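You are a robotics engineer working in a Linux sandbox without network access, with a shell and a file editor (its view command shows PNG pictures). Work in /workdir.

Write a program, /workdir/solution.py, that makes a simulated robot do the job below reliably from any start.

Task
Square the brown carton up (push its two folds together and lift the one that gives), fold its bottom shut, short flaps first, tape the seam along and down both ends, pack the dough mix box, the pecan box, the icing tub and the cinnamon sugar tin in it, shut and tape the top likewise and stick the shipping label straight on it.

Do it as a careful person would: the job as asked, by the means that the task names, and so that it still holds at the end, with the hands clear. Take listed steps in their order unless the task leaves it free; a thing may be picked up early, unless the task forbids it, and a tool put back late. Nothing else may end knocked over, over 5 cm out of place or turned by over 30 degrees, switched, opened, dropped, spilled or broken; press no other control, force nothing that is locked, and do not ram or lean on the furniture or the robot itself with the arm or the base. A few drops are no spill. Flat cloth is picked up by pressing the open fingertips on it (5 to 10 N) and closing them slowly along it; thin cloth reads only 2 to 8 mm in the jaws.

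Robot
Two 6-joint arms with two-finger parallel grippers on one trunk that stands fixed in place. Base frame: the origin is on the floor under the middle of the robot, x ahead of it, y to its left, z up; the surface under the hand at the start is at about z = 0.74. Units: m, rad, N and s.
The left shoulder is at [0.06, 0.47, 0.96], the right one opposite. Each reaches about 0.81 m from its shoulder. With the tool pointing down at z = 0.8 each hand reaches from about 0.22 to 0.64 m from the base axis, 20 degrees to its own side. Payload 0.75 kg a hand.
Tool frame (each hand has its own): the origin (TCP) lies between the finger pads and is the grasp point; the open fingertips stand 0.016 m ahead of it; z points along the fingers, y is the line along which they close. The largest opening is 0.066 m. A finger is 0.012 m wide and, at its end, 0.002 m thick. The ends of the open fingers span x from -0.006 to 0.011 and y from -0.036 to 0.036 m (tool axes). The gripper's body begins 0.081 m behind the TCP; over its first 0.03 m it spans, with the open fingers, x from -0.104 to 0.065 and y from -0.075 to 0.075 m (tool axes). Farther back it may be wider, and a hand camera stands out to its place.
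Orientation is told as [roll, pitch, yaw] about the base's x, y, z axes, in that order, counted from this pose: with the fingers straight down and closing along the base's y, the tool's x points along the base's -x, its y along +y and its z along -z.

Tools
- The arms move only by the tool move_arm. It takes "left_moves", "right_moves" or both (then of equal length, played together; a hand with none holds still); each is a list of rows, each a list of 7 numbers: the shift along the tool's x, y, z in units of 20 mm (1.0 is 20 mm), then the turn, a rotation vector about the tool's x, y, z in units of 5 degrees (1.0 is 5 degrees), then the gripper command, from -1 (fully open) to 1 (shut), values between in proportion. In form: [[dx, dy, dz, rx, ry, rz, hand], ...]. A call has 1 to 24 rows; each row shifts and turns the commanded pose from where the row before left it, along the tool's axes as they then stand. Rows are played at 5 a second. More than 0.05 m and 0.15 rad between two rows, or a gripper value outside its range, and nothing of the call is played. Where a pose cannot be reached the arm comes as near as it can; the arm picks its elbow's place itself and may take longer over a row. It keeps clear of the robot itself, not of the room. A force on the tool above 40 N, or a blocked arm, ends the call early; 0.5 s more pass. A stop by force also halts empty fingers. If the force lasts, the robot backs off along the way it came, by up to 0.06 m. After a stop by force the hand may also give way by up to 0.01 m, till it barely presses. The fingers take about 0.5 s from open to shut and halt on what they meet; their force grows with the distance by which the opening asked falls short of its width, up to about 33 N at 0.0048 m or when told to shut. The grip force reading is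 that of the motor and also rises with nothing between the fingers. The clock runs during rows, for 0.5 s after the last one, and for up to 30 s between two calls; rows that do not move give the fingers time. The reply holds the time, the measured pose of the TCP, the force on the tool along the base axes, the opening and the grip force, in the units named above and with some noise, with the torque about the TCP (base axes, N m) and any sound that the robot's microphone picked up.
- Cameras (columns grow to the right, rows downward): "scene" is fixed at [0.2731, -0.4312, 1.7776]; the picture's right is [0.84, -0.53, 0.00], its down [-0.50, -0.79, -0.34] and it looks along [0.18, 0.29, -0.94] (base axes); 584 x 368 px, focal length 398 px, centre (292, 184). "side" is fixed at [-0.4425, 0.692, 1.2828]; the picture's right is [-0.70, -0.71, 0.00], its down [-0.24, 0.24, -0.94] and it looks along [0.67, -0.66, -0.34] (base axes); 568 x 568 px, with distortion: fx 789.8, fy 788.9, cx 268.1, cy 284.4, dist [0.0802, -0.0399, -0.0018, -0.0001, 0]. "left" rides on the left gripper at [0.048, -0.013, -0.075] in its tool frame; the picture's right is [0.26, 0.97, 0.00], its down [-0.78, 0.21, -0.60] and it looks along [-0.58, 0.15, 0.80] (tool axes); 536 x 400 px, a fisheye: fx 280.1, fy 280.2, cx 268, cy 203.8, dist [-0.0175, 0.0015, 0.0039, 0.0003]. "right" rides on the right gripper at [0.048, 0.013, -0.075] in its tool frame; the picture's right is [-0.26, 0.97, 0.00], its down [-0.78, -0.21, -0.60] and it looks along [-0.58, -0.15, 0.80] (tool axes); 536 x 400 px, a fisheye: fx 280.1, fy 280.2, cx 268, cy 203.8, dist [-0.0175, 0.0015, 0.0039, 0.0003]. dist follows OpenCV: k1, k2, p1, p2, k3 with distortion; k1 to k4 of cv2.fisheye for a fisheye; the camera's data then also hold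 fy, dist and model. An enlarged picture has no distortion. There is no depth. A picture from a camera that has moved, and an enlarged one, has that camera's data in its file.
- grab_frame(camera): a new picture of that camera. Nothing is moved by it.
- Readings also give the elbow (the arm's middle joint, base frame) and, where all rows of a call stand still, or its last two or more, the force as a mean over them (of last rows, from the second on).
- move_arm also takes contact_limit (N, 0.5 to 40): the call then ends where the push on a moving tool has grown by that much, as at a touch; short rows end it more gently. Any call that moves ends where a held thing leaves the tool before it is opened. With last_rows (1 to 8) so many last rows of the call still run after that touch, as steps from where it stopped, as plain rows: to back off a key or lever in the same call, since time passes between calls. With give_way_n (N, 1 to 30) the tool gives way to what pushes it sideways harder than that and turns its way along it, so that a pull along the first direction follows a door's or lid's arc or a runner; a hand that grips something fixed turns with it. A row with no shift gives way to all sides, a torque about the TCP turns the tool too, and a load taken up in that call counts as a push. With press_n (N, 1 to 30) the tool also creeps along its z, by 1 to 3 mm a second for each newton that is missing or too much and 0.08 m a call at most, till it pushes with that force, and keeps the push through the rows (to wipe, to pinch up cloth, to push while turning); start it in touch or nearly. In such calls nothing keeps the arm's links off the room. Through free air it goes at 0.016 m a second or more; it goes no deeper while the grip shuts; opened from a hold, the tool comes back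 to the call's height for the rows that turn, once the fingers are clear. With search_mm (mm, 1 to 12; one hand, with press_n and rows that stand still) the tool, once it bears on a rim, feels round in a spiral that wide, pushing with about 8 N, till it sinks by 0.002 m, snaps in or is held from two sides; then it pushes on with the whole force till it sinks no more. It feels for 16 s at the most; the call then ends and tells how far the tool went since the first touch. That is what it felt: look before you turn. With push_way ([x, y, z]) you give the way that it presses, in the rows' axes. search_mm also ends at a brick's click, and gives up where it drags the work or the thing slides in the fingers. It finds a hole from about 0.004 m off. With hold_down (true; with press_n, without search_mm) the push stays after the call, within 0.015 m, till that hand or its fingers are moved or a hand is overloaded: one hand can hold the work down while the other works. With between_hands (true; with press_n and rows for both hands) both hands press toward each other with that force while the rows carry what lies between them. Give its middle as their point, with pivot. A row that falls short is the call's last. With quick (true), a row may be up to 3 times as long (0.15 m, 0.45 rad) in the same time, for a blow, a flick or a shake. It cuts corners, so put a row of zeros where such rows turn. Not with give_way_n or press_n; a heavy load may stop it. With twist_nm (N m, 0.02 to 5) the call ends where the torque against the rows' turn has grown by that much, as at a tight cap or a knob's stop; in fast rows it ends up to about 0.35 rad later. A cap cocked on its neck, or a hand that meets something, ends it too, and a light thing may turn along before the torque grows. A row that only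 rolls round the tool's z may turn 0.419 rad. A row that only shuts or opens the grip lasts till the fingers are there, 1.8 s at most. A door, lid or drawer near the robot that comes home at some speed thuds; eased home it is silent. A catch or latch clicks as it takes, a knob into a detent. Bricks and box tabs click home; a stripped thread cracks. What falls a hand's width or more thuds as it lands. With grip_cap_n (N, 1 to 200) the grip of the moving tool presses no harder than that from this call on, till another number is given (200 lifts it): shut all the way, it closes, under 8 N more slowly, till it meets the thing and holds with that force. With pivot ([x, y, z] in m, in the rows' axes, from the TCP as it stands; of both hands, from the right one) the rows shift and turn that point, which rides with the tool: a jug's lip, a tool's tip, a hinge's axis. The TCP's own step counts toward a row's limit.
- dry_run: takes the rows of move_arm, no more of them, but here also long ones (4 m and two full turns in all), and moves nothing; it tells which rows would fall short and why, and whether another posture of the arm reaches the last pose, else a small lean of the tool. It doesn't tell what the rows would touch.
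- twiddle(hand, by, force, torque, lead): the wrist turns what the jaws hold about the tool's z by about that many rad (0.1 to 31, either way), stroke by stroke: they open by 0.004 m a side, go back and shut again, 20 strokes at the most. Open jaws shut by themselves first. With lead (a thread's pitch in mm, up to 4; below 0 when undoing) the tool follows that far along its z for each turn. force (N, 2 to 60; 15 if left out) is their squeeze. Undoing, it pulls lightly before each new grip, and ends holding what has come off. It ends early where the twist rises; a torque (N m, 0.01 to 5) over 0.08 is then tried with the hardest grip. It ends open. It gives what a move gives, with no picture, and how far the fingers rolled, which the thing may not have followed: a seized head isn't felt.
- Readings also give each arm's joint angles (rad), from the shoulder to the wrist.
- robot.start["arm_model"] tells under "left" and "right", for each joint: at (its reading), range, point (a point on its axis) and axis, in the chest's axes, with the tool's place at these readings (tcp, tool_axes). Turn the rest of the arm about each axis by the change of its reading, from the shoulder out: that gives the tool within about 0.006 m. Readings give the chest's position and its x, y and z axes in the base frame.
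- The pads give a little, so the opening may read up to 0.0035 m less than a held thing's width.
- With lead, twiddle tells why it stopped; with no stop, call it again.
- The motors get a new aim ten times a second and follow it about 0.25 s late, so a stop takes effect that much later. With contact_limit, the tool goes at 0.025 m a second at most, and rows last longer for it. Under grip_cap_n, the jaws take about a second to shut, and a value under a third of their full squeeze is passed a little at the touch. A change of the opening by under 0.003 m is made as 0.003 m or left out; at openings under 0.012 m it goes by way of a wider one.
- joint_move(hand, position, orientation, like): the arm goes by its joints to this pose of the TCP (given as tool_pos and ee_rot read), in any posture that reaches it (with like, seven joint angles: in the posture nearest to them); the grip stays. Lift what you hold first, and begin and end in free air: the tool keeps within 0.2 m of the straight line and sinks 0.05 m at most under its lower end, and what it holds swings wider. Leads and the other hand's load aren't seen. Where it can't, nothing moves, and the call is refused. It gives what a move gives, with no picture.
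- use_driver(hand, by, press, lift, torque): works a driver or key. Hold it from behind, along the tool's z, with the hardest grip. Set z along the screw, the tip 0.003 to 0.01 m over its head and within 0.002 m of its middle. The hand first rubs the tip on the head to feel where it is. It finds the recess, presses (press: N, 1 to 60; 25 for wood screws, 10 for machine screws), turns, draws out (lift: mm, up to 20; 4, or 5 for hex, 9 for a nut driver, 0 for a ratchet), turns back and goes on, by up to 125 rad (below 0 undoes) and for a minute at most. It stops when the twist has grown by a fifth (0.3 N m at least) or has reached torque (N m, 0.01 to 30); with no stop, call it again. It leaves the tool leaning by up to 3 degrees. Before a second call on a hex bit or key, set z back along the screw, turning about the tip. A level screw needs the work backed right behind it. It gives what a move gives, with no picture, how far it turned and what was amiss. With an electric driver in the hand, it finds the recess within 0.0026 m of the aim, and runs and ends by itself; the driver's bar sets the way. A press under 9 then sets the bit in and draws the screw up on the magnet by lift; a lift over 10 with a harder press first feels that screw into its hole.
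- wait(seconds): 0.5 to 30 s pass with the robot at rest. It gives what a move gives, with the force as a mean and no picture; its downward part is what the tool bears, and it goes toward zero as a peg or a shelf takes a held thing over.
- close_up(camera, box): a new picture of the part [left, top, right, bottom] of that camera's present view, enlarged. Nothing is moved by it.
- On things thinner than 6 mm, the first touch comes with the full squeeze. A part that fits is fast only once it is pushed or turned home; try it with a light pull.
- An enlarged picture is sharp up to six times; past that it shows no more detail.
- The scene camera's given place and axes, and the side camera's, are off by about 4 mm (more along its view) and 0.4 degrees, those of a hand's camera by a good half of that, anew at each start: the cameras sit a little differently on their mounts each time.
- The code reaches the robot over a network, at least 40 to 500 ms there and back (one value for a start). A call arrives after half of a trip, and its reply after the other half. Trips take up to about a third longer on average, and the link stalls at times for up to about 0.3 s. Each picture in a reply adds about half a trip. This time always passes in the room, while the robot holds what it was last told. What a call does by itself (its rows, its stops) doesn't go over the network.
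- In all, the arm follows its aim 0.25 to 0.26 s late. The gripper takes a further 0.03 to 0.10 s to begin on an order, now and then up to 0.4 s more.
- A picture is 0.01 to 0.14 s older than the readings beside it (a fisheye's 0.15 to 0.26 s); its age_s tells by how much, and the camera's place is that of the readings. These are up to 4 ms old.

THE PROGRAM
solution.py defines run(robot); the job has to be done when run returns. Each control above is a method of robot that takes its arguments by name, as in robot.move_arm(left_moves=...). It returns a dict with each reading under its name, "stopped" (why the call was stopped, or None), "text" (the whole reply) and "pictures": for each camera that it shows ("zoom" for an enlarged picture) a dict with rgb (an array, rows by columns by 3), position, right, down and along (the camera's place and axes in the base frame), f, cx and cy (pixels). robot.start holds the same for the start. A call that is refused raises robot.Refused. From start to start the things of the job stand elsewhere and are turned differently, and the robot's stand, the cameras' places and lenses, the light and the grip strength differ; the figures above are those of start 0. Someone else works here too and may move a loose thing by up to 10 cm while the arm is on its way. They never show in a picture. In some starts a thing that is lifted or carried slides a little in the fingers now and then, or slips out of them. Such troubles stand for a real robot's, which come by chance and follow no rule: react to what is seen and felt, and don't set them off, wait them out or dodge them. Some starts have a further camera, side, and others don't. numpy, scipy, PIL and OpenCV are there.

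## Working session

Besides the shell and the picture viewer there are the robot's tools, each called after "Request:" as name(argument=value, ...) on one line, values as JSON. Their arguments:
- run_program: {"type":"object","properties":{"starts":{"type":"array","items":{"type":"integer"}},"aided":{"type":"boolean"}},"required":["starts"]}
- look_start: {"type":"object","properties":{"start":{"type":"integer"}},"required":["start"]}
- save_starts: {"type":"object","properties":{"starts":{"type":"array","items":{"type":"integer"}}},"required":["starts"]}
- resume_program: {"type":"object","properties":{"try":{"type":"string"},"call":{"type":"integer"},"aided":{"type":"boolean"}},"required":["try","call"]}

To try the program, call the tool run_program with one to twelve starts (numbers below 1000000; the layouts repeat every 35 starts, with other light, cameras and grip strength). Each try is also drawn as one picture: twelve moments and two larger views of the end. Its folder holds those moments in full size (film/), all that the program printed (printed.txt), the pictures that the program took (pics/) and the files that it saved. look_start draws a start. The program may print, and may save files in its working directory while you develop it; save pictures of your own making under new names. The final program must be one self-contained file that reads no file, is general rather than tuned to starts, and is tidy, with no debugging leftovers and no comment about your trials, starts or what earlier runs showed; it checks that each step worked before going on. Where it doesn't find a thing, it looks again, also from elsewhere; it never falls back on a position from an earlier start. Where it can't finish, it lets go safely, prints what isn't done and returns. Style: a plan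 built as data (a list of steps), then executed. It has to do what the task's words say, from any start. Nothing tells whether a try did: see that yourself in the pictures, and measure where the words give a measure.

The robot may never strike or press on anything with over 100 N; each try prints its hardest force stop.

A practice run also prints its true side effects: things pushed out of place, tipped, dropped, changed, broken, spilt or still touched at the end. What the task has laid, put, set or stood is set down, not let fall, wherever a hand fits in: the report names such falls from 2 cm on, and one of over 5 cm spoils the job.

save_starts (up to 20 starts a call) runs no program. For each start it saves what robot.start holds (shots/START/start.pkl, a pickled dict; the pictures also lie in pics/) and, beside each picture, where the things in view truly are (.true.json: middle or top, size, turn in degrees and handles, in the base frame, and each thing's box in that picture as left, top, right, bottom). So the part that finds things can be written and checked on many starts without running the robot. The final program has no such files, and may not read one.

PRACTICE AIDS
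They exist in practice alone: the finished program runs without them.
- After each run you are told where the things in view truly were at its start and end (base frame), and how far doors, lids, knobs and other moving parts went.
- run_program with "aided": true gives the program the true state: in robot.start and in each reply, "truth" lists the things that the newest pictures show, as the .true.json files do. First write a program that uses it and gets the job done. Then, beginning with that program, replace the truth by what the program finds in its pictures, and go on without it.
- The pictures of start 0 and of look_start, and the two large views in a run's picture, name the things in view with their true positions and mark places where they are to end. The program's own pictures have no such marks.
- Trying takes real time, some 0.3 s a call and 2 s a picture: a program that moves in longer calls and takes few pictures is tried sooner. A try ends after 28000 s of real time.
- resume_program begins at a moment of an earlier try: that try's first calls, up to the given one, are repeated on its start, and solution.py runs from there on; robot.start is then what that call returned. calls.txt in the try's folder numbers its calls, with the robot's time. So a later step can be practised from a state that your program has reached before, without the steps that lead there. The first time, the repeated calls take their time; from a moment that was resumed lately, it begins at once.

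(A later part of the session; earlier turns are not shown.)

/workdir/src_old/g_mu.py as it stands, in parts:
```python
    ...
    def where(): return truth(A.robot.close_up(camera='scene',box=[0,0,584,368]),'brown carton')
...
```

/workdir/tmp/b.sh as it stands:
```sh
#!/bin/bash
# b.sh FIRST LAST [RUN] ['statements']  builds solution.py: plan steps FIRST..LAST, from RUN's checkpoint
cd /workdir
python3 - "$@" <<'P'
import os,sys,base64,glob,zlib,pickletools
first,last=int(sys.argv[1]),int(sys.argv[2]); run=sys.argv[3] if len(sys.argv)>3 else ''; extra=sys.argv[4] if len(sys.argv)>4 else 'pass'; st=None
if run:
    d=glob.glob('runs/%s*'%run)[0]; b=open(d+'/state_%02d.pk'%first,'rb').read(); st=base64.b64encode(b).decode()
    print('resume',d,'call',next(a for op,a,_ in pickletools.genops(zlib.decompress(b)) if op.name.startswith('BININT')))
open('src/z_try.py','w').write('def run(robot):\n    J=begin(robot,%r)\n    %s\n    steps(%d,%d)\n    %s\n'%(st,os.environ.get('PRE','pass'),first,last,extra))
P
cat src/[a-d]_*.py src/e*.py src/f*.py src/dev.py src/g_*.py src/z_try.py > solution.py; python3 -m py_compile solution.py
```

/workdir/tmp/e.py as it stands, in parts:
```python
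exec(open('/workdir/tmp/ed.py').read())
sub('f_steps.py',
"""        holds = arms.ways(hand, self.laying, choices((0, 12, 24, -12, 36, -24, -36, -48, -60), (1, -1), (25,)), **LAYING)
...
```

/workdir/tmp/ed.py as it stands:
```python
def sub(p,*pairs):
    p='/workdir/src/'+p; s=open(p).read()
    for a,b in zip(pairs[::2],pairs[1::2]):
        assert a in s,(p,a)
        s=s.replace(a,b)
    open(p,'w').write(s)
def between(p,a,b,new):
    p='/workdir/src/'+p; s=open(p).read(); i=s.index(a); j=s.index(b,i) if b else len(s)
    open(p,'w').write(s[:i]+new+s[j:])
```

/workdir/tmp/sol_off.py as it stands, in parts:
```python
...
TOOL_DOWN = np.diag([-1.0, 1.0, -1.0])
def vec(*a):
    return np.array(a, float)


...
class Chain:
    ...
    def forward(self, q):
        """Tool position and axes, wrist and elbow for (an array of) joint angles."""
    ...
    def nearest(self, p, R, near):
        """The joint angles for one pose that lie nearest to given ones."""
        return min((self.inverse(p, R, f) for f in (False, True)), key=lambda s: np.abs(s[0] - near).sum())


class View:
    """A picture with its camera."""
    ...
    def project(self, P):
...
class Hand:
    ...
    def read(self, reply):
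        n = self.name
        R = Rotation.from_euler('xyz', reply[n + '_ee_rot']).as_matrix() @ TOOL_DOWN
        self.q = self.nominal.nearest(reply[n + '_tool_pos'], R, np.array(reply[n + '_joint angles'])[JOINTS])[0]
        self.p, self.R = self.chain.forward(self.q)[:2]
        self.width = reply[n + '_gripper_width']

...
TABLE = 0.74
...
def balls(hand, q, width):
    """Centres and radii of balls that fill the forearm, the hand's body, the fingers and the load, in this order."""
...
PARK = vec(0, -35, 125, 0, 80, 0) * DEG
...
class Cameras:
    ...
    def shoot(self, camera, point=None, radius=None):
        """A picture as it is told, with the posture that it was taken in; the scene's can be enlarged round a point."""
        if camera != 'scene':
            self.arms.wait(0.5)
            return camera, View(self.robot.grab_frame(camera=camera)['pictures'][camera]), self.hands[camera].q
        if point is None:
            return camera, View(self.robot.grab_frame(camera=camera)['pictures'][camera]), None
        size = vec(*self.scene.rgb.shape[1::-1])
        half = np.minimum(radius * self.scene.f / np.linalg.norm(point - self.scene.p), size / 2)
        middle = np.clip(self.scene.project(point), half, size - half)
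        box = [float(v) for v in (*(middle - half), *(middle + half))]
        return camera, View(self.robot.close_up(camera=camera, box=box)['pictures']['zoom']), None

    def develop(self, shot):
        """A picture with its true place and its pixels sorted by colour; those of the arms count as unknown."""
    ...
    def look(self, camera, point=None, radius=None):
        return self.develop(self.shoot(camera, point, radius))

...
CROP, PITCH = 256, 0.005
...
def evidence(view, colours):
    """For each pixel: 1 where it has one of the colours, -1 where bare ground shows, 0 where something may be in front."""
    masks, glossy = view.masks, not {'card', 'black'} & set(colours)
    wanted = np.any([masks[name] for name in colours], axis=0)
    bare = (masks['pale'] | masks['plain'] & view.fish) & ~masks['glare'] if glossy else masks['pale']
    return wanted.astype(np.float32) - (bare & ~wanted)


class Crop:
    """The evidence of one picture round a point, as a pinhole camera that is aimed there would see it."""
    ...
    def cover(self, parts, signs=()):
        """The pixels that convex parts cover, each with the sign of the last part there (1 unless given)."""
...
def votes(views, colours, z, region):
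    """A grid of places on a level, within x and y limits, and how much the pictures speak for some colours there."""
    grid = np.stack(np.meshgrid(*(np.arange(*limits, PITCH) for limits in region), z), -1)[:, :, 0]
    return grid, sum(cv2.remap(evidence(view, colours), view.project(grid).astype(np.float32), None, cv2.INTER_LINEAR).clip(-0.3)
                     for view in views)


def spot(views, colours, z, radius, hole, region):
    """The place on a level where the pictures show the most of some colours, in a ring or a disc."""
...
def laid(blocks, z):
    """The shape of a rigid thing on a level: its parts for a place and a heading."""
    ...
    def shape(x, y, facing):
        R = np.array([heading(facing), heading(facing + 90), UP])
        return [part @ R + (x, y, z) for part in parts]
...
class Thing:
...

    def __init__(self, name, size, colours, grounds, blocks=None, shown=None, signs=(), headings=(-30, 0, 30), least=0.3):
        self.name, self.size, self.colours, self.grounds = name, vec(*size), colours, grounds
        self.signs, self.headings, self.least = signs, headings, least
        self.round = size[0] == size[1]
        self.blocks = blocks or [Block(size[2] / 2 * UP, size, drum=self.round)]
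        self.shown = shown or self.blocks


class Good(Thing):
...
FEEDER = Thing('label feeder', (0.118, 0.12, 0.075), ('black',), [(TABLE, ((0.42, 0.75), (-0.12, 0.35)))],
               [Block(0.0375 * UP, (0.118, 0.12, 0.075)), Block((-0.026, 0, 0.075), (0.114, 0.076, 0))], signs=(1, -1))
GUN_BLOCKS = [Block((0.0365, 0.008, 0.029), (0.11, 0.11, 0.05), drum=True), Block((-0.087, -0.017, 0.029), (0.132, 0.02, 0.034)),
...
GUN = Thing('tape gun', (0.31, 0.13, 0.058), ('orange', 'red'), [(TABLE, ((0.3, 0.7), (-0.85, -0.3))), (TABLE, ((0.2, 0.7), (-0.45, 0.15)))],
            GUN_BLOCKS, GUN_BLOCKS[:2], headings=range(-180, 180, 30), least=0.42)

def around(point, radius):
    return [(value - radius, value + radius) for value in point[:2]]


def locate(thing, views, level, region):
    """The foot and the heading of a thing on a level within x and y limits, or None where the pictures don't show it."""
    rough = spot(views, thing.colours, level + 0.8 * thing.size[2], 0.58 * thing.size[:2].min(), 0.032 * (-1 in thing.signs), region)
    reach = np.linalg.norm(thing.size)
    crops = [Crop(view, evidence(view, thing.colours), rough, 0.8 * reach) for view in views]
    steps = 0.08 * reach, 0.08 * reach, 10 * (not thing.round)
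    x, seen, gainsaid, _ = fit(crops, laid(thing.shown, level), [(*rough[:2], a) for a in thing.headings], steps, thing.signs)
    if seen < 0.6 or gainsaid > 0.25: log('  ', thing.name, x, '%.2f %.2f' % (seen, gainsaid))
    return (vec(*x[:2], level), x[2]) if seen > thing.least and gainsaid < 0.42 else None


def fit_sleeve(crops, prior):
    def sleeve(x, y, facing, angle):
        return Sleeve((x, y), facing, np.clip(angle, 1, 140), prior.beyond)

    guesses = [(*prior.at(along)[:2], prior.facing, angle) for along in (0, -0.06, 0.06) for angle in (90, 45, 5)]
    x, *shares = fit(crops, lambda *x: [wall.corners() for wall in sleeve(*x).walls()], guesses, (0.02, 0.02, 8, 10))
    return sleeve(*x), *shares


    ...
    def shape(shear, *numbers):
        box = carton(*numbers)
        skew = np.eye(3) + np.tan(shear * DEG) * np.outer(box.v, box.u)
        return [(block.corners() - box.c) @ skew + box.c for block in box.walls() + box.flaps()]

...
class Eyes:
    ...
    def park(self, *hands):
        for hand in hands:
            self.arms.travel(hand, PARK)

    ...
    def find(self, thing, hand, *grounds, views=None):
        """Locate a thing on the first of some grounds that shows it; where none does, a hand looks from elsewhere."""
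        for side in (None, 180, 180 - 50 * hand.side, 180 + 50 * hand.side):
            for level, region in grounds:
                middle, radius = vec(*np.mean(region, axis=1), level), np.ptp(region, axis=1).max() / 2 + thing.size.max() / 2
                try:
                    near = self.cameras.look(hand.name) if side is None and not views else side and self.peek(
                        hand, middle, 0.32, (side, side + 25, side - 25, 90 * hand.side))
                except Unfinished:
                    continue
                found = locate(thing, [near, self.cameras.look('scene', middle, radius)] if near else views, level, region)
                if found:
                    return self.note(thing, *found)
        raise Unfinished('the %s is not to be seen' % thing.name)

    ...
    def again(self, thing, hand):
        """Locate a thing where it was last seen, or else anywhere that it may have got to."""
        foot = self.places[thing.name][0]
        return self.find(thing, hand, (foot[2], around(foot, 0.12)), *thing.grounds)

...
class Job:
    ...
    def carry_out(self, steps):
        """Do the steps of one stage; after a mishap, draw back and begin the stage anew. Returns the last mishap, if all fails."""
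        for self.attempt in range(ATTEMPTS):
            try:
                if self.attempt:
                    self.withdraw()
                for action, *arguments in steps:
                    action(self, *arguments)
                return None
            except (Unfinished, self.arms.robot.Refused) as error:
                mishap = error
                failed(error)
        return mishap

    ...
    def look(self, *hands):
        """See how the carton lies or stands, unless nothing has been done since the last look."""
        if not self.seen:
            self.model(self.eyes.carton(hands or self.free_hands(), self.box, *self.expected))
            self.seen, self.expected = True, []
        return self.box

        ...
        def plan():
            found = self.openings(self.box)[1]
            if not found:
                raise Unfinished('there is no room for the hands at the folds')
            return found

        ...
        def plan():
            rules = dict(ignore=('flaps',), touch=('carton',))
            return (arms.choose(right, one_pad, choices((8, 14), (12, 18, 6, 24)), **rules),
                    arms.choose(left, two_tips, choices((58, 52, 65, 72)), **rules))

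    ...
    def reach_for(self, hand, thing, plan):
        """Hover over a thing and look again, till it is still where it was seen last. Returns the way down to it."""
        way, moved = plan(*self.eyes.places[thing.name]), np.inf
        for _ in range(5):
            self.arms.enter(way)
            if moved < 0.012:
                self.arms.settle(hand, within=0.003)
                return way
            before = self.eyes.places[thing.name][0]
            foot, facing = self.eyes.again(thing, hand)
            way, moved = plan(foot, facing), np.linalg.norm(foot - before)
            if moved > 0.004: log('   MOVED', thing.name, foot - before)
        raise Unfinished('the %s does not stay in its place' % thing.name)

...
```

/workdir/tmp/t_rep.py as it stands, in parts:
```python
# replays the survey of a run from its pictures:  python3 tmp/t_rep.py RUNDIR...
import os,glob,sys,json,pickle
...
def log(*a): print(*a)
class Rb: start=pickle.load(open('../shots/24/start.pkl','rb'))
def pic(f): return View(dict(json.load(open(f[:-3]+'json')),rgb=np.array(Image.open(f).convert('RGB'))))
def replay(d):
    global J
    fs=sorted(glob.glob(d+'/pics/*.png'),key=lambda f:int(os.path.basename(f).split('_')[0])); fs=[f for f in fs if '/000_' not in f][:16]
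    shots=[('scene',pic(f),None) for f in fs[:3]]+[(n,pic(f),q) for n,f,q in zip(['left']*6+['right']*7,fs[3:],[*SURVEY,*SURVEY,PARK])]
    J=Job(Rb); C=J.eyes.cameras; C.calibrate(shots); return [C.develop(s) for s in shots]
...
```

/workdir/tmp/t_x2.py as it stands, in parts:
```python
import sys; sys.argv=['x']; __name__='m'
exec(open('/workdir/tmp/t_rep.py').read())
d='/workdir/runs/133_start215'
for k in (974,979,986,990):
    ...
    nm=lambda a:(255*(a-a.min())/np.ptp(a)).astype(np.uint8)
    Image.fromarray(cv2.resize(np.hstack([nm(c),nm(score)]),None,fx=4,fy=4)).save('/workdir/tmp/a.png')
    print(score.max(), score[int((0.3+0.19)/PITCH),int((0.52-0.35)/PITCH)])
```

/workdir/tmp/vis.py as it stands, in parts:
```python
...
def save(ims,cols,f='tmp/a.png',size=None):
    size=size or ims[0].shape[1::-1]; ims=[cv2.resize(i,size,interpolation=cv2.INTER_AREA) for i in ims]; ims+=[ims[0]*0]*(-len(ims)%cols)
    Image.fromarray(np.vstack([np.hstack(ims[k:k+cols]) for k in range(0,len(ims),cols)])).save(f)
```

```bash
cd /workdir; python3 - <<'E'
exec(open('/workdir/tmp/ed.py').read())
between('e3_eyes.py','def locate(thing','def fit_sleeve','''def locate(thing, views, level, region, known=None):
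    """The foot and the heading of a thing on a level, within x and y limits or where it was known to be; None if it isn't seen."""
    def tried(foot, headings):
        crops = [Crop(view, values, vec(*foot[:2], height), 0.8 * reach) for view, values in zip(views, evidences)]
        steps = 0.08 * reach, 0.08 * reach, 10 * (not thing.round)
        return fit(crops, laid(thing.shown, level), [(*foot[:2], a) for a in headings], steps, thing.signs)

    height, reach = level + 0.8 * thing.size[2], np.linalg.norm(thing.size)
    evidences = [evidence(view, thing.colours) for view in views]
    fits = [tried(spot(views, thing.colours, height, 0.58 * thing.size[:2].min(), 0.032 * (-1 in thing.signs), region), thing.headings)]
    if known and known[0][2] == level:
        fits.append(tried(known[0], known[1:]))
    x, seen, gainsaid, _ = max(fits, key=lambda result: result[1] - 2 * result[2])
    if seen < 0.6 or gainsaid > 0.25: log('  ', thing.name, x, '%.2f %.2f' % (seen, gainsaid))
    return (vec(*x[:2], level), x[2]) if seen > thing.least and gainsaid < thing.most else None


''')
sub('e3_eyes.py',
"headings=(-30, 0, 30), least=0.3):","headings=(-30, 0, 30), limits=(0.3, 0.42)):",
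"self.signs, self.headings, self.least = signs, headings, least","self.signs, self.headings, (self.least, self.most) = signs, headings, limits",
"signs=(1, -1))","signs=(1, -1), limits=(0.5, 0.25))",
"least=0.42)","limits=(0.42, 0.42))",
"                found = locate(thing, [near, self.cameras.look('scene', middle, radius)] if near else views, level, region)\n",
"                pictures = [near, self.cameras.look('scene', middle, radius)] if near else views\n                found = locate(thing, pictures, level, region, self.places.get(thing.name))\n")
sub('e1_lens.py',
"""        if camera != 'scene':
            for name in ('black', 'plain'):
                view.masks[name] &= ~self.palettes[camera].blind
        return view
""","""        blind = self.arms_in(view) if camera == 'scene' else self.palettes[camera].blind
        for name in ('black', 'plain'):
            view.masks[name] &= ~blind
        return view

    def arms_in(self, view):
        \"\"\"The pixels of a picture that the hands and the forearms may cover.\"\"\"
        covered = np.zeros(view.rgb.shape[:2], np.uint8)
        for hand in self.hands.values():
            for centre, radius in zip(*balls(hand, hand.q, hand.width)):
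                size = (radius + 0.012) * view.f[0] / np.linalg.norm(centre - view.p)
                cv2.circle(covered, [int(v) for v in view.project(centre).clip(-9999, 9999)], int(size), 1, -1)
        return covered > 0
""")
sub('f_steps.py',"""        way, moved = plan(*self.eyes.places[thing.name]), np.inf
""","""        if self.attempt:
            self.park(hand)
            self.eyes.again(thing, hand)
        way, moved = plan(*self.eyes.places[thing.name]), np.inf
""")
E
grep -n "'plain'" src/e*.py | cut -c1-170; tmp/b.sh 0 21; cp solution.py tmp/sol_off.py
cat > tmp/t_x.py <<'E'
import sys; sys.argv=['x']; __name__='m'
exec(open('/workdir/tmp/t_rep.py').read())
d='/workdir/runs/133_start215'; views=replay(d); C=J.eyes.cameras
def hand_view(f,n):
    v=pic(f); M=View(Rb.start['pictures'][n]); h=C.hands[n]; p0,R0=h.nominal.forward(h.nominal.nearest(Rb.start[n+'_tool_pos'],TOOL_DOWN,PARK)[0])[:2]
    R=v.R@M.R.T@R0; p=v.p-R@(R0.T@(M.p-p0)); h.q=h.nominal.nearest(p,R,PARK)[0]; return C.develop((n,v,h.q))
foot=vec(0.5913,0.1642,0.74); J.right.q=PARK
vs=[hand_view(d+'/pics/973_left.png','left'),C.develop(('scene',pic(d+'/pics/974_zoom.png'),None))]
_fit=fit
def fit(*a,**k):
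    r=_fit(*a,**k); print('     ',np.round(r[0],3),np.round(r[1:],2)); return r
for dx,dy in ((0,0),(0.05,0),(0,0.1),(-0.07,-0.07),(0.07,0.07)):
    f=foot+(dx,dy,0); print(locate(FEEDER,vs,TABLE,around(f,0.12),(f,-23.8)))
grid,c=votes(vs, FEEDER.colours, TABLE+0.06, ((0.35,0.82),(-0.05,0.42)))
n=int(0.58*0.118/PITCH); r = PITCH * np.hypot(*np.mgrid[-n:n + 1, -n:n + 1]); score = cv2.GaussianBlur(cv2.filter2D(c, -1, np.where(r < 0.032, -3.0, r < 0.0684)),(0,0),1+n/4)
nm=lambda a:cv2.cvtColor(cv2.resize((255*(a-a.min())/np.ptp(a)).astype(np.uint8),(368,368)),cv2.COLOR_GRAY2RGB)
v=vs[1]; e=evidence(v,FEEDER.colours); im=v.rgb.copy(); im[e>0]=(im[e>0]*0.5+(0,120,0)); im[e<0]=im[e<0]*0.6+(90,0,0)
Image.fromarray(np.hstack([nm(c),nm(score),im])).save('/workdir/tmp/a.png')
E
python3 tmp/t_x.py
```

```text
src/e1_lens.py:75:        for name in ('black', 'plain'):
src/e2_fit.py:44:    bare = (masks['pale'] | masks['plain'] & view.fish) & ~masks['glare'] if glossy else masks['pale']
calib 3341 0.9389404369949117 0.10604827370097968
      [  0.591   0.163 -25.   ] [ 0.91  0.07 -1.17]
      [  0.59    0.164 -25.   ] [ 0.91  0.07 -1.15]
(array([0.59  , 0.1642, 0.74  ]), np.float64(-25.0))
      [  0.591   0.163 -25.   ] [ 0.91  0.07 -1.17]
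      [  0.59    0.164 -25.1  ] [ 0.9   0.07 -1.1 ]
(array([0.5897, 0.1642, 0.74  ]), np.float64(-25.1))
      [  0.59    0.164 -24.9  ] [ 0.91  0.07 -1.14]
      [  0.613   0.264 -17.6  ] [ 0.63  0.35 -0.05]
(array([0.5898, 0.1642, 0.74  ]), np.float64(-24.9))
      [  0.591   0.163 -25.   ] [ 0.91  0.07 -1.17]
      [  0.53    0.083 -25.9  ] [ 0.65  0.39 -0.5 ]
(array([0.5911, 0.1634, 0.74  ]), np.float64(-25.0))
      [  0.59    0.164 -25.   ] [ 0.9   0.07 -1.17]
      [  0.667   0.236 -26.3  ] [0.63 0.34 0.07]
(array([0.59  , 0.1643, 0.74  ]), np.float64(-25.0))
```

View /workdir/tmp/a.png

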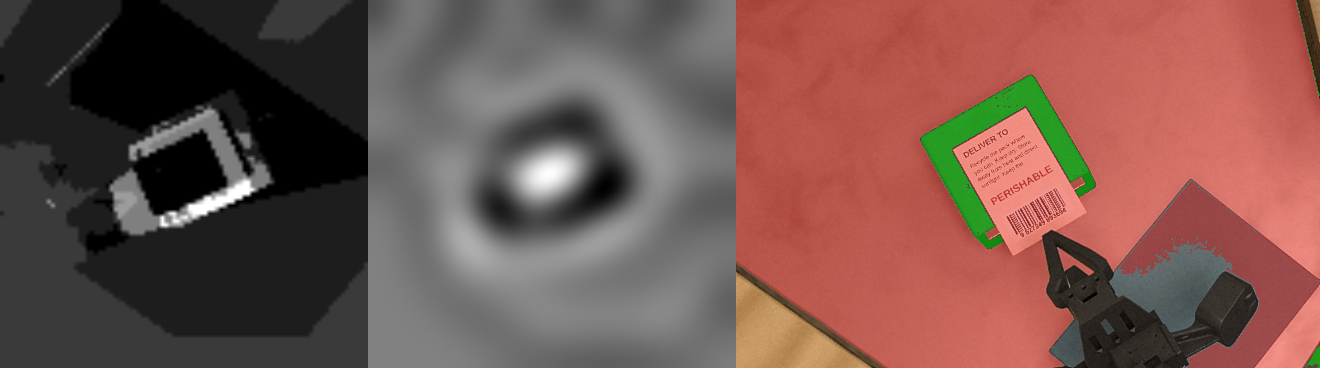

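```bash
cd /workdir; sed -n 135,500p src/f_steps.py
```

```text
    def on_fold(self, sleeve, across, angle, lean=20, force=0, down=0):
        """The right hand's pose at the fold that rises: its tip in the crease, or under it if the carton gaped already."""
        under = 0.018 * (sleeve.angle > GAPING)
        along, up = folds(angle)[2] + under * vec(min(0.36, 1 / np.tan(angle * DEG)), -1)
        return pad(self.right, sleeve, sleeve.at(along, up + 0.004 + self.floor[self.right], across), lean, force, down)

    def firmest(self, sleeve, across):
        """The hardest push that both arms can exert on the outer folds."""
        return min(hand.most(point, sleeve.u) for hand, point in zip(self.arms.hands, sleeve.outer_folds(across)))

    def backstop(self, across, sleeve, shifts, first, yaw):
        """The left hand's way: down beside the left fold, and along with it while it leans away from the rising wall."""
        def pose(sleeve, angle, up=0, force=0):
            lean = max(first, unfolding(angle)[0] * (angle > GAPING))
            inward, rise = 0.066 * heading(lean)[:2] * (np.cos(yaw * DEG), 1)
            held_off = max(0, inward - (rise - 0.002) / np.tan(angle * DEG) + 0.004 / np.sin(angle * DEG)) * (angle > GAPING)
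            return pad(self.left, sleeve, sleeve.at(0.12 + held_off, up + self.floor[self.left], across), lean, min(force, most), 0, yaw)

        now, most = max(2, sleeve.angle), self.firmest(sleeve, across)
        return ([pose(sleeve, now, up).but(out * sleeve.u) for out, up in ((0.012, 0.09), (0.012, 0.01), (0.008, 0))]
                + [pose(sleeve, now, -0.001, force) for force in (4, unfolding(now)[2])]
                + [pose(shifted(sleeve, shifts, g), g, np.interp(g, (14, 24, 48, 60), (0, 0.0035, 0.0035, 0.006)), force)
                   for g, _, _, force, _ in UNFOLDING if g > now])

    def lifter(self, across, sleeve, shifts, first):
        """The right hand's way: down beside the right fold, and up along its arc."""
        def pose(force=0):
            return self.on_fold(sleeve, across, now, first if now <= GAPING else 20, min(force, most))

        now, most = sleeve.angle if sleeve.angle > GAPING else (1.7, 2.1, 1.3)[self.attempt % 3], self.firmest(sleeve, across)
        return ([pose().but(up * UP - out * sleeve.u) for out, up in ((0.012, 0.08), (0.012, 0.004), (0.009, 0))]
                + [pose(4), pose(unfolding(now)[2])]
                + [self.on_fold(shifted(sleeve, shifts, g), across, g, first if g < 20 else 20, min(force, most), down)
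                   for g, _, _, force, down in UNFOLDING if g > now])

    def openings(self, sleeve):
        """The merit of the best ways to open a lying carton, shifted clear of the feeder as it rises, and these ways."""
        arms, best = self.arms, (-np.inf, None)
        feeder = np.concatenate([block.corners() for block in self.room[FEEDER.name]])
        needed = max([0, sleeve.c[1] + 0.08] + [0.13 + p[2] - p @ sleeve.u for p in feeder - sleeve.c if abs(p @ sleeve.v) < 0.15])
        for cost, across, middle, more in sorted((cost + 4 * middle + 0.04 * max(0, 21 - self.firmest(sleeve, across)) ** 2, across, middle, more)
                                                 for cost, across, middle, more in choices((0, -0.025, 0.025), (0, 0.03, 0.06, 0.09), (0, 0.04))):
            if best[0] > 3.3 - 1.5 * cost:
                break
            shared = across, sleeve, (middle, max(0, needed - middle) + more)
            rights = arms.ways(self.right, self.lifter, [(c, *shared, lean) for c, lean in choices((20, 12, 5))], **BESIDE)
            options = [(c + yaw / 60, *shared, lean, yaw) for c, lean, yaw in choices((24, 34, 16, 45, 8, 55), (0, 15, 30))]
            lefts = rights and arms.ways(self.left, self.backstop, options, **BESIDE)
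            if lefts and lefts[0].merit + rights[0].merit - cost > best[0]:
                best = lefts[0].merit + rights[0].merit - cost, (lefts[0], rights[0])
        return best

    def flank(self, hand, track, across, lean, yaw):
        """A hand's way down beside an outer fold of the flat carton, along with it through a track, and up again."""
        def pose(sleeve, out=0, up=0, force=0):
            fold = sleeve.outer_folds(across)[int(hand is self.right)] + (0.004 - 0.003 * hand.side + self.floor[hand]) * UP
            return pad(hand, sleeve, fold + hand.side * out * sleeve.u + up * UP, lean, force, 0, yaw)

        return ([pose(track[0], 0.014, 0.085), pose(track[0], 0.014, 0.006), pose(track[0], 0.009)]
                + [pose(sleeve, force=4) for sleeve in track] + [pose(track[-1], 0.014, 0.002), pose(track[-1], 0.014, 0.085)])

    def slidings(self):
        """Ways that slide and turn the flat carton to where it opens better; none if it lies well as it is."""
        box, best = self.box, (self.openings(self.box)[0] + 0.3, ())
        room = min(0.012, self.clearance(box.walls()) - 0.002)
        for cost, facing, nearer, aside in sorted(choices((4, 9, -1), (0.03, 0.06, 0), (0, -0.02, 0.02, -0.04, 0.04))):
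            if best[0] > 3.2 - cost:
                break
            track = [box.slid(part * vec(-nearer, aside, 0), part * (facing - box.facing)) for part in np.linspace(0, 1, 6)]
            if (self.firmest(track[-1], 0) < 18 or track[-1].outer_folds(-0.07)[:, 0].min() < self.eyes.edge
                    or min(self.clearance(sleeve.walls()) for sleeve in track) < room):
                continue
            ways = [self.arms.ways(hand, self.flank, [
                (cost + 0.3 * (abs(across) > 0.05), hand, track, across, *rest) for cost, across, *rest in choices(
                    (0, -0.025, -0.1, 0.1), (20, 14, 30, 45), hand.side * vec(0, 20, -20, 40))
                if box.outer_folds(across)[int(hand is self.right), 0] > self.eyes.edge + 0.025], **BESIDE) for hand in self.arms.hands]
            if all(ways):
                merit = self.openings(track[-1])[0] - cost + 0.3 * (ways[0][0].merit + ways[1][0].merit - 4)
                best = max(best, (merit, (ways[0][0], ways[1][0])), key=lambda entry: entry[0])
        return best[1]

    def feel_table(self, ways, hands):
        """Lower both hands beside the folds, and learn at what readings some of them meet the table."""
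        self.move(*(way.poses[1] for way in ways), step=0.015)
        self.arms.settle(*self.arms.hands)
        for hand in hands:
            self.floor[hand] = np.inf
            while tip(hand)[2] - TABLE < self.floor[hand] - 0.001 and self.floor[hand] > -0.02:
                self.floor[hand] = tip(hand)[2] - TABLE
                self.arms.feel(hand, -UP, 0.024)
                log('   floor', hand.name, '%.1f' % (1000 * (tip(hand)[2] - TABLE)))
            if not -0.02 < self.floor[hand] < 0.008:
                raise Unfinished('the table is not felt beside the carton')

    def line_up(self):
        """Bring the flat carton to where both arms can push its folds firmly."""
        for _ in range(3):
            self.floor = dict.fromkeys(self.arms.hands, 0)
            ways = self.look().angle <= GAPING and self.approach(self.slidings)
            if not ways:
                return
            self.feel_table(ways, self.arms.hands)
            paths = [self.flank(*way.option) for way in ways]
            self.move(*(path[2] for path in paths), step=0.005)
            self.move(*(path[3:-2] for path in paths), step=0.005, spin=1.5)
            see('slid', None)
            self.move(*(path[-2:] for path in paths), step=0.01)
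            self.expected, self.box = [self.box], ways[0].option[1][-1]

    def unfold(self):
        """Push the two outer folds together, and lift the one that gives till the carton is past square."""
        def plan():
            found = self.openings(self.box)[1]
            if not found:
                raise Unfinished('there is no room for the hands at the folds')
            return found

        arms, left, right = self.arms, self.left, self.right
        self.floor = dict.fromkeys(arms.hands, 0)
        ways = self.approach(plan)
        flat = self.box.angle <= GAPING
        self.feel_table(ways, arms.hands[:1 + flat])
        paths = self.backstop(*ways[0].option), self.lifter(*ways[1].option)
        self.move(*(path[2] for path in paths), step=0.005)
        arms.settle(right, within=0.001)
        self.move(*(path[3:5] for path in paths), step=0.003)
        self.across, span = ways[0].option[0], np.linalg.norm(tip(left) - tip(right))
        see('pushed', 'scene', self.box.middle(), 0.3)
        for k in range(5, len(paths[0])):
            self.move(*(path[k] for path in paths), step=0.004 if k < 8 else 0.006, spin=1.5)
            if k in (6, 9): see('k%d %.4f' % (k, np.linalg.norm(tip(left) - tip(right)) - span), None)
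            if flat and k == 6 and np.linalg.norm(tip(left) - tip(right)) > span - 0.004:
                self.move(*([pose.but(push=path[3].push) for pose in path[6:2:-1]] for path in paths), step=0.005)
                raise Unfinished('the fold does not give')
        self.box = self.box.slid((right.p - self.on_fold(self.box, self.across, UNFOLDING[-1, 0]).p) @ self.box.u * self.box.u)
        self.room['carton'] = Sleeve(self.box.c, self.box.facing, UNFOLDING[-1, 0]).walls()

    def overbend(self):
        """Bend the opened carton further and hold it there, so that it springs back to square."""
        left, right, u = self.left, self.right, self.box.u

        def pose(angle, down=0, force=0):
            return self.on_fold(self.box, self.across, angle, force=force, down=down)

        self.go(right, pose(UNFOLDING[-1, 0], 28, 2), step=0.004)
        self.go(left, left.goal.but(0.04 * u + 0.1 * UP, push=NO_PUSH), step=0.012)
        self.park(left)
        self.go(right, [pose(angle, down, 2) for angle, down in ((112, 20), (120, 14), (128, 10), (135, 10))], step=0.005)
        self.arms.wait(10 + 5 * min(self.attempt, 2))
        see('held', None)
        self.go(right, [pose(angle, 4) for angle in (125, 112, 100)] + [pose(90)], step=0.008)
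        self.go(right, [pose(90).but(0.025 * UP - 0.01 * u), pose(90).but(0.07 * UP - 0.02 * u)], step=0.008)
        if not 84 < self.look().angle < 100:
            raise Unfinished('the carton is not square')

    def stand_up(self):
        """Take the lying carton by its uppermost near flap, and stand it on its far end at its place."""
        arms, hand = self.arms, self.right
        if isinstance(self.look(), Carton):
            return
        goal = Carton((*self.place, TABLE + WALL + self.box.beyond), FACING)

        def path(skew, side, aside, first, last):
            def pose(point, pitch, swung, grip):
                R = turn(UP, swung) @ turn(u, pitch) @ frame(turn(UP, skew) @ v, y=-side * UP)
                return holding(point, R, grip)

            sleeve = self.box
            u, v, (along, up) = sleeve.u, sleeve.v, folds(sleeve.angle)[2:].mean(0)
            edge, end = sleeve.at(along + aside, up + 0.004, -0.098), goal.at(aside, HALF_WIDE, FLAP / 2)
            poses = [pose(edge - 0.06 * v + 0.09 * UP, first, 0, OPEN), pose(edge - 0.055 * v + 0.02 * UP, first, 0, OPEN),
                     pose(edge, first, 0, OPEN), pose(edge + 0.004 * v + 0.02 * UP, first, 0, SHUT)]
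            for part, back, height, tilt, pitch, swung in ((0.15, 0, 0.235, 0.3, 42, 0), (0.3, 0, 0.26, 0.6, 60, 0),
                                                           (0.45, 0, 0.265, 0.8, 80, 0.1), (0.8, 0.07, 0.235, 1, last + 6, 0.7)):
                point = vec(*(edge + (end - edge) * part)[:2], TABLE + height + tilt * sleeve.beyond) - back * goal.v
                poses.append(pose(point, pitch, swung * (FACING - sleeve.facing), SHUT))
            foot = vec(*goal.at(aside, -HALF_WIDE)[:2], TABLE)
            poses += [pose(foot + turn(goal.u, -tilt) @ (end - foot) + up * UP, last + 0.3 * tilt, FACING - sleeve.facing, SHUT)
                      for tilt, up in ((20, 0.012), (14, 0.002), (7, 0.002), (0, 0.008))]
            clear = poses[-1].but(0.048 * UP, grip=OPEN)
            return poses + [clear, clear.but(0.03 * UP - 0.05 * goal.v)]

        options = choices((15, 25, 5, -10, 35), (1, -1), (-0.01, -0.04, 0.03), (25, 35), (91, 87, 83, 79))
        way, = self.approach(lambda: [arms.choose(hand, path, options, ignore=('carton',))])
        self.expected = [goal]
        self.park(self.left)
        arms.settle(hand, within=0.003)
        self.go(hand, way.poses[1:3], step=0.015)
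        self.go(hand, way.poses[3], step=0.005)
        arms.grip(hand, SHUT)
        see('pinch', None)
        self.go(hand, way.poses[4:-2], step=0.012, spin=4)
        see('carried')
        arms.feel(hand, -UP, 0.025)
        see('down', None)
        arms.grip(hand, OPEN)
        self.go(hand, way.poses[-2:], step=0.015)
        self.look_for(goal)

    def look_for(self, goal):
        """Check that the carton has been stood up or laid down as meant."""
        self.expected = [self.box]
        self.model(goal)
        if type(self.look()) is not type(goal):
            raise Unfinished('the carton has not turned over')

    def clamping(self, track, squeeze, options):
        """Ways for two fingertips that take the carton by its end walls, and lead it through places and axes."""
        def fingertip(end):
            def path(lean, away, roll):
                toward = turn(UP, away) @ vec(0, end, 0)
                R = frame(leaning(toward, lean), x=-UP) @ turn(UP, -end * roll)

                def pose(middle, axes, out, push=0):
                    u = end * axes[:, 1]
                    return holding(middle + (HALF_LONG + out) * u, axes @ R, SHUT, -push * u)

                return ([pose(*track[0], 0.05).but(0.04 * UP), pose(*track[0], 0.025), pose(*track[0], 0)]
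                        + [pose(*stop, 0, squeeze) for stop in track]
                        + [pose(*track[-1], 0.02), pose(*track[-1], 0.05).but(0.04 * UP)])
            return path

        return [self.arms.choose(hand, fingertip(hand.side), options, ignore=('carton', 'flaps')) for hand in self.arms.hands]

    def clamp(self, plan, goal):
        ways = self.approach(plan)
        self.expected = [goal()]
        self.move(*(way.poses[1] for way in ways))
        self.arms.settle(*self.arms.hands)
        self.move(*(way.poses[2:4] for way in ways), step=0.008)
        see('touch', None)
        self.move(*(way.poses[3:-2] for way in ways), step=0.006, spin=3)
        see('led', None)
        self.move(*(way.poses[-2:] for way in ways), step=0.008)
        self.look_for(goal())

    def sliding(self, box, goal, leans):
        track = [(box.c + (goal.c - box.c) * t - 0.025 * UP, turn(UP, box.facing + (goal.facing - box.facing) * t))
                 for t in np.linspace(0, 1, 5)]
        return self.clamping(track, 5, choices(leans, (0, -20, 20, -40), (0, 180)))

    def tipping(self, box):
        lever = vec(-HALF_WIDE - 0.048, 0, WALL + FLAP - 0.03)

        def stop(angle):
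            R = turn(vec(0, 1, 0), angle)
            ahead = max(0, ((R - turn(vec(0, 1, 0), 50)) @ lever)[0])
            middle = box.at(0, -0.048 + ahead, TABLE - box.c[2] + (R @ lever)[2] + 0.003 * (angle > 0))
            return middle, box.R @ turn(vec(0, 1, 0), min(angle, 48))

        return self.clamping([stop(angle) for angle in np.linspace(0, 90, 10)], 12,
                             [(0.01 * abs(away), 97, away, roll) for away in (0, -10, 10) for roll in range(-180, 180, 15)])

    def clearance(self, blocks):
        """How far some blocks keep from the feeder, the gun and the board."""
        corners = np.concatenate([block.corners() for block in blocks])
        points = ((corners[:, None] + corners) / 2).reshape(-1, 3)
        return min(block.distance(points).min() for name in (FEEDER.name, GUN.name, 'board') for block in self.room[name])

    def swivel(self):
        """Slide and turn the carton to where both hands reach its ends with level fingers."""
        goals = [Carton(vec(*self.place, self.look().c[2]) + (0.01, aside, 0), 6, self.box.angles.values()) for aside in (0, -0.025, -0.05)]
        goal = max(goals, key=lambda goal: min(0.025, self.clearance(goal.walls() + goal.tipped().walls())))
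        log('   goal', goal.c, self.clearance(goal.walls() + goal.tipped().walls()))
        self.clamp(lambda: self.sliding(self.box, goal, (40, 32, 50)), lambda: goal)

    def straighten(self, slack):
        """Slide the open carton back to its place, if it has strayed farther than some slack."""
        box = self.look()
        goal = Carton((*self.place, box.c[2]), FACING, box.angles.values())
        strayed = max(np.linalg.norm(goal.c - box.c), 0.15 * DEG * abs(box.facing - FACING), slack + self.eyes.edge + 0.06 - box.c[0])
        if strayed > (slack, np.inf, slack / 2)[self.attempt % 3]:
            self.clamp(lambda: self.sliding(self.box, goal, (50, 56, 62)), lambda: goal)

    def tip_over(self):
        """Lay the carton on its far wall, with its open top toward the robot."""
        if isinstance(self.look(), Carton):
            self.clamp(lambda: self.tipping(self.box), lambda: self.box.tipped())

    def fold_short(self):
        """Fold both short flaps in, and wedge the right hand's fingers between their edges to keep them down."""
        arms, left, right, angles = self.arms, self.left, self.right, np.linspace(0, 97, 9)

        def two_tips(lean):
            box = self.box
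            R = frame(leaning(box.u, lean), x=box.u)
            ready = holding(box.on(LEFT, min(0, box.angles[LEFT]), 0.066, 0.03), R, OPEN)
            poses = [holding(box.on(LEFT, a, 0.066), R, OPEN) for a in angles]
            return [ready.but(0.03 * UP + 0.01 * box.u), ready] + poses + [poses[-1].but(0.09 * box.u + 0.05 * UP)]

        def one_pad(lean, tilt):
            box = self.box
            R = frame(turn(box.u, -tilt) @ leaning(-box.u, lean), x=-box.v)
            pad = TIP + vec(0, 0.033 * np.sign(-box.u @ R[:, 1]), 0)
            ready = holding(box.on(RIGHT, min(0, box.angles[RIGHT]), 0.07, 0.02), R, OPEN, offset=pad)
            poses = [holding(box.on(RIGHT, a, 0.07), R, OPEN, offset=pad) for a in angles]
            wedge = holding(box.at(0.006, -0.005, -0.025), R, OPEN)
            return [ready.but(0.045 * UP), ready] + poses + [wedge.but(0.012 * UP), wedge, wedge.but(-0.14 * R[:, 2])]

        def plan():
            rules = dict(ignore=('flaps',), touch=('carton',))
            return (arms.choose(right, one_pad, choices((8, 14), (12, 18, 6, 24)), **rules),
                    arms.choose(left, two_tips, choices((58, 52, 65, 72)), **rules))

        wedger, pusher = self.approach(plan)
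        self.move(pusher.poses[1], wedger.poses[1], step=0.015)
        arms.settle(left, right, within=0.003)
        self.move(pusher.poses[2:11], wedger.poses[2:11], step=0.01)
        see('shorts')
        self.go(right, wedger.poses[11:13], step=0.005)
        self.go(left, pusher.poses[11], step=0.015)
        see('wedged')
        self.model(self.box, {LEFT: 95, RIGHT: 95})

    def fold_long(self):
        """Fold both long flaps over the short ones, and keep them shut with the left hand's two fingertips."""
        arms, left, right = self.arms, self.left, self.right
        box = self.model(self.look(left), {LEFT: 95, RIGHT: 95})
        u, v = box.u, box.v

        def pinch(lean, side):
            def pose(angle, back, grip):
                hinge, along, _ = box.flap(FAR, angle)
                z = -along * np.cos(lean * DEG) - u * np.sin(lean * DEG)
                return holding(hinge + 0.038 * along + 0.072 * u - back * z, frame(z, x=-side * u), grip)

            now = box.angles[FAR]
            return ([pose(now, 0.09, jaw(0.05)), pose(now, 0, jaw(0.05))]
                    + [pose(a, 0, SHUT) for a in (*np.linspace(now, 64, 5)[1:], 52, 40)] + [pose(40, 0.09, jaw(0.03))])

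        def finger(lean, away):
            def pose(angle, along=0.07, off=0.003):
                return holding(box.on(NEAR, angle, 0.062, off) + along * u, R, SHUT)

            toward, now = heading(box.facing + away), min(0, box.angles[NEAR])
            R = frame(leaning(toward, lean), x=toward)
            return ([pose(now, off=0.03).but(0.05 * UP), pose(now, off=0.03)] + [pose(a) for a in (now, 15, 30, 45, 60, 75, 88)]
                    + [pose(88, -0.04), pose(90, -0.04, 0.08)])

        rules = dict(ignore=('flaps',), touch=('carton',), gap=0.01)
        bender = arms.choose(left, pinch, choices((52, 58, 46, 64, 70), (1, -1)), **rules)
        closer = arms.choose(right, finger, choices((35, 28, 45), (210, 230, 190)), **rules)
        note('S3', bender, closer)
        arms.enter(bender)
        arms.settle(left, within=0.003)
        self.go(left, bender.poses[1], step=0.015)
        arms.grip(left, SHUT)
        see('pinch')
        self.go(left, bender.poses[2:6], spin=4)
        see('bent')
        if left.width > 0.009:
            raise Unfinished('the far flap catches on a short one')
        arms.grip(right, SHUT)
        self.go(right, right.goal.but(-0.14 * right.goal.R[:, 2]), step=0.012)
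        self.model(box, {FAR: 60})
        arms.enter(closer)
        self.go(right, closer.poses[1], step=0.015)
        self.move([bender.poses[k].but(push=-force * v) for k, force in zip((5, 5, 5, 5, 6, 7, 7), (0, 3, 4, 3, 1.5, 0, 0))],
                  closer.poses[2:9], step=0.01, spin=4)
        see('near')
        self.go(right, closer.poses[9], step=0.015)
        self.go(right, closer.poses[9].but(-0.006 * UP, push=-12 * UP), step=0.005)
        arms.grip(left, jaw(0.03))
        self.go(left, bender.poses[8], step=0.015)
        self.model(box, {NEAR: 90, FAR: 35})
```

```bash
cd /workdir; tmp/b.sh 0 21
```

```text
(no output)
```

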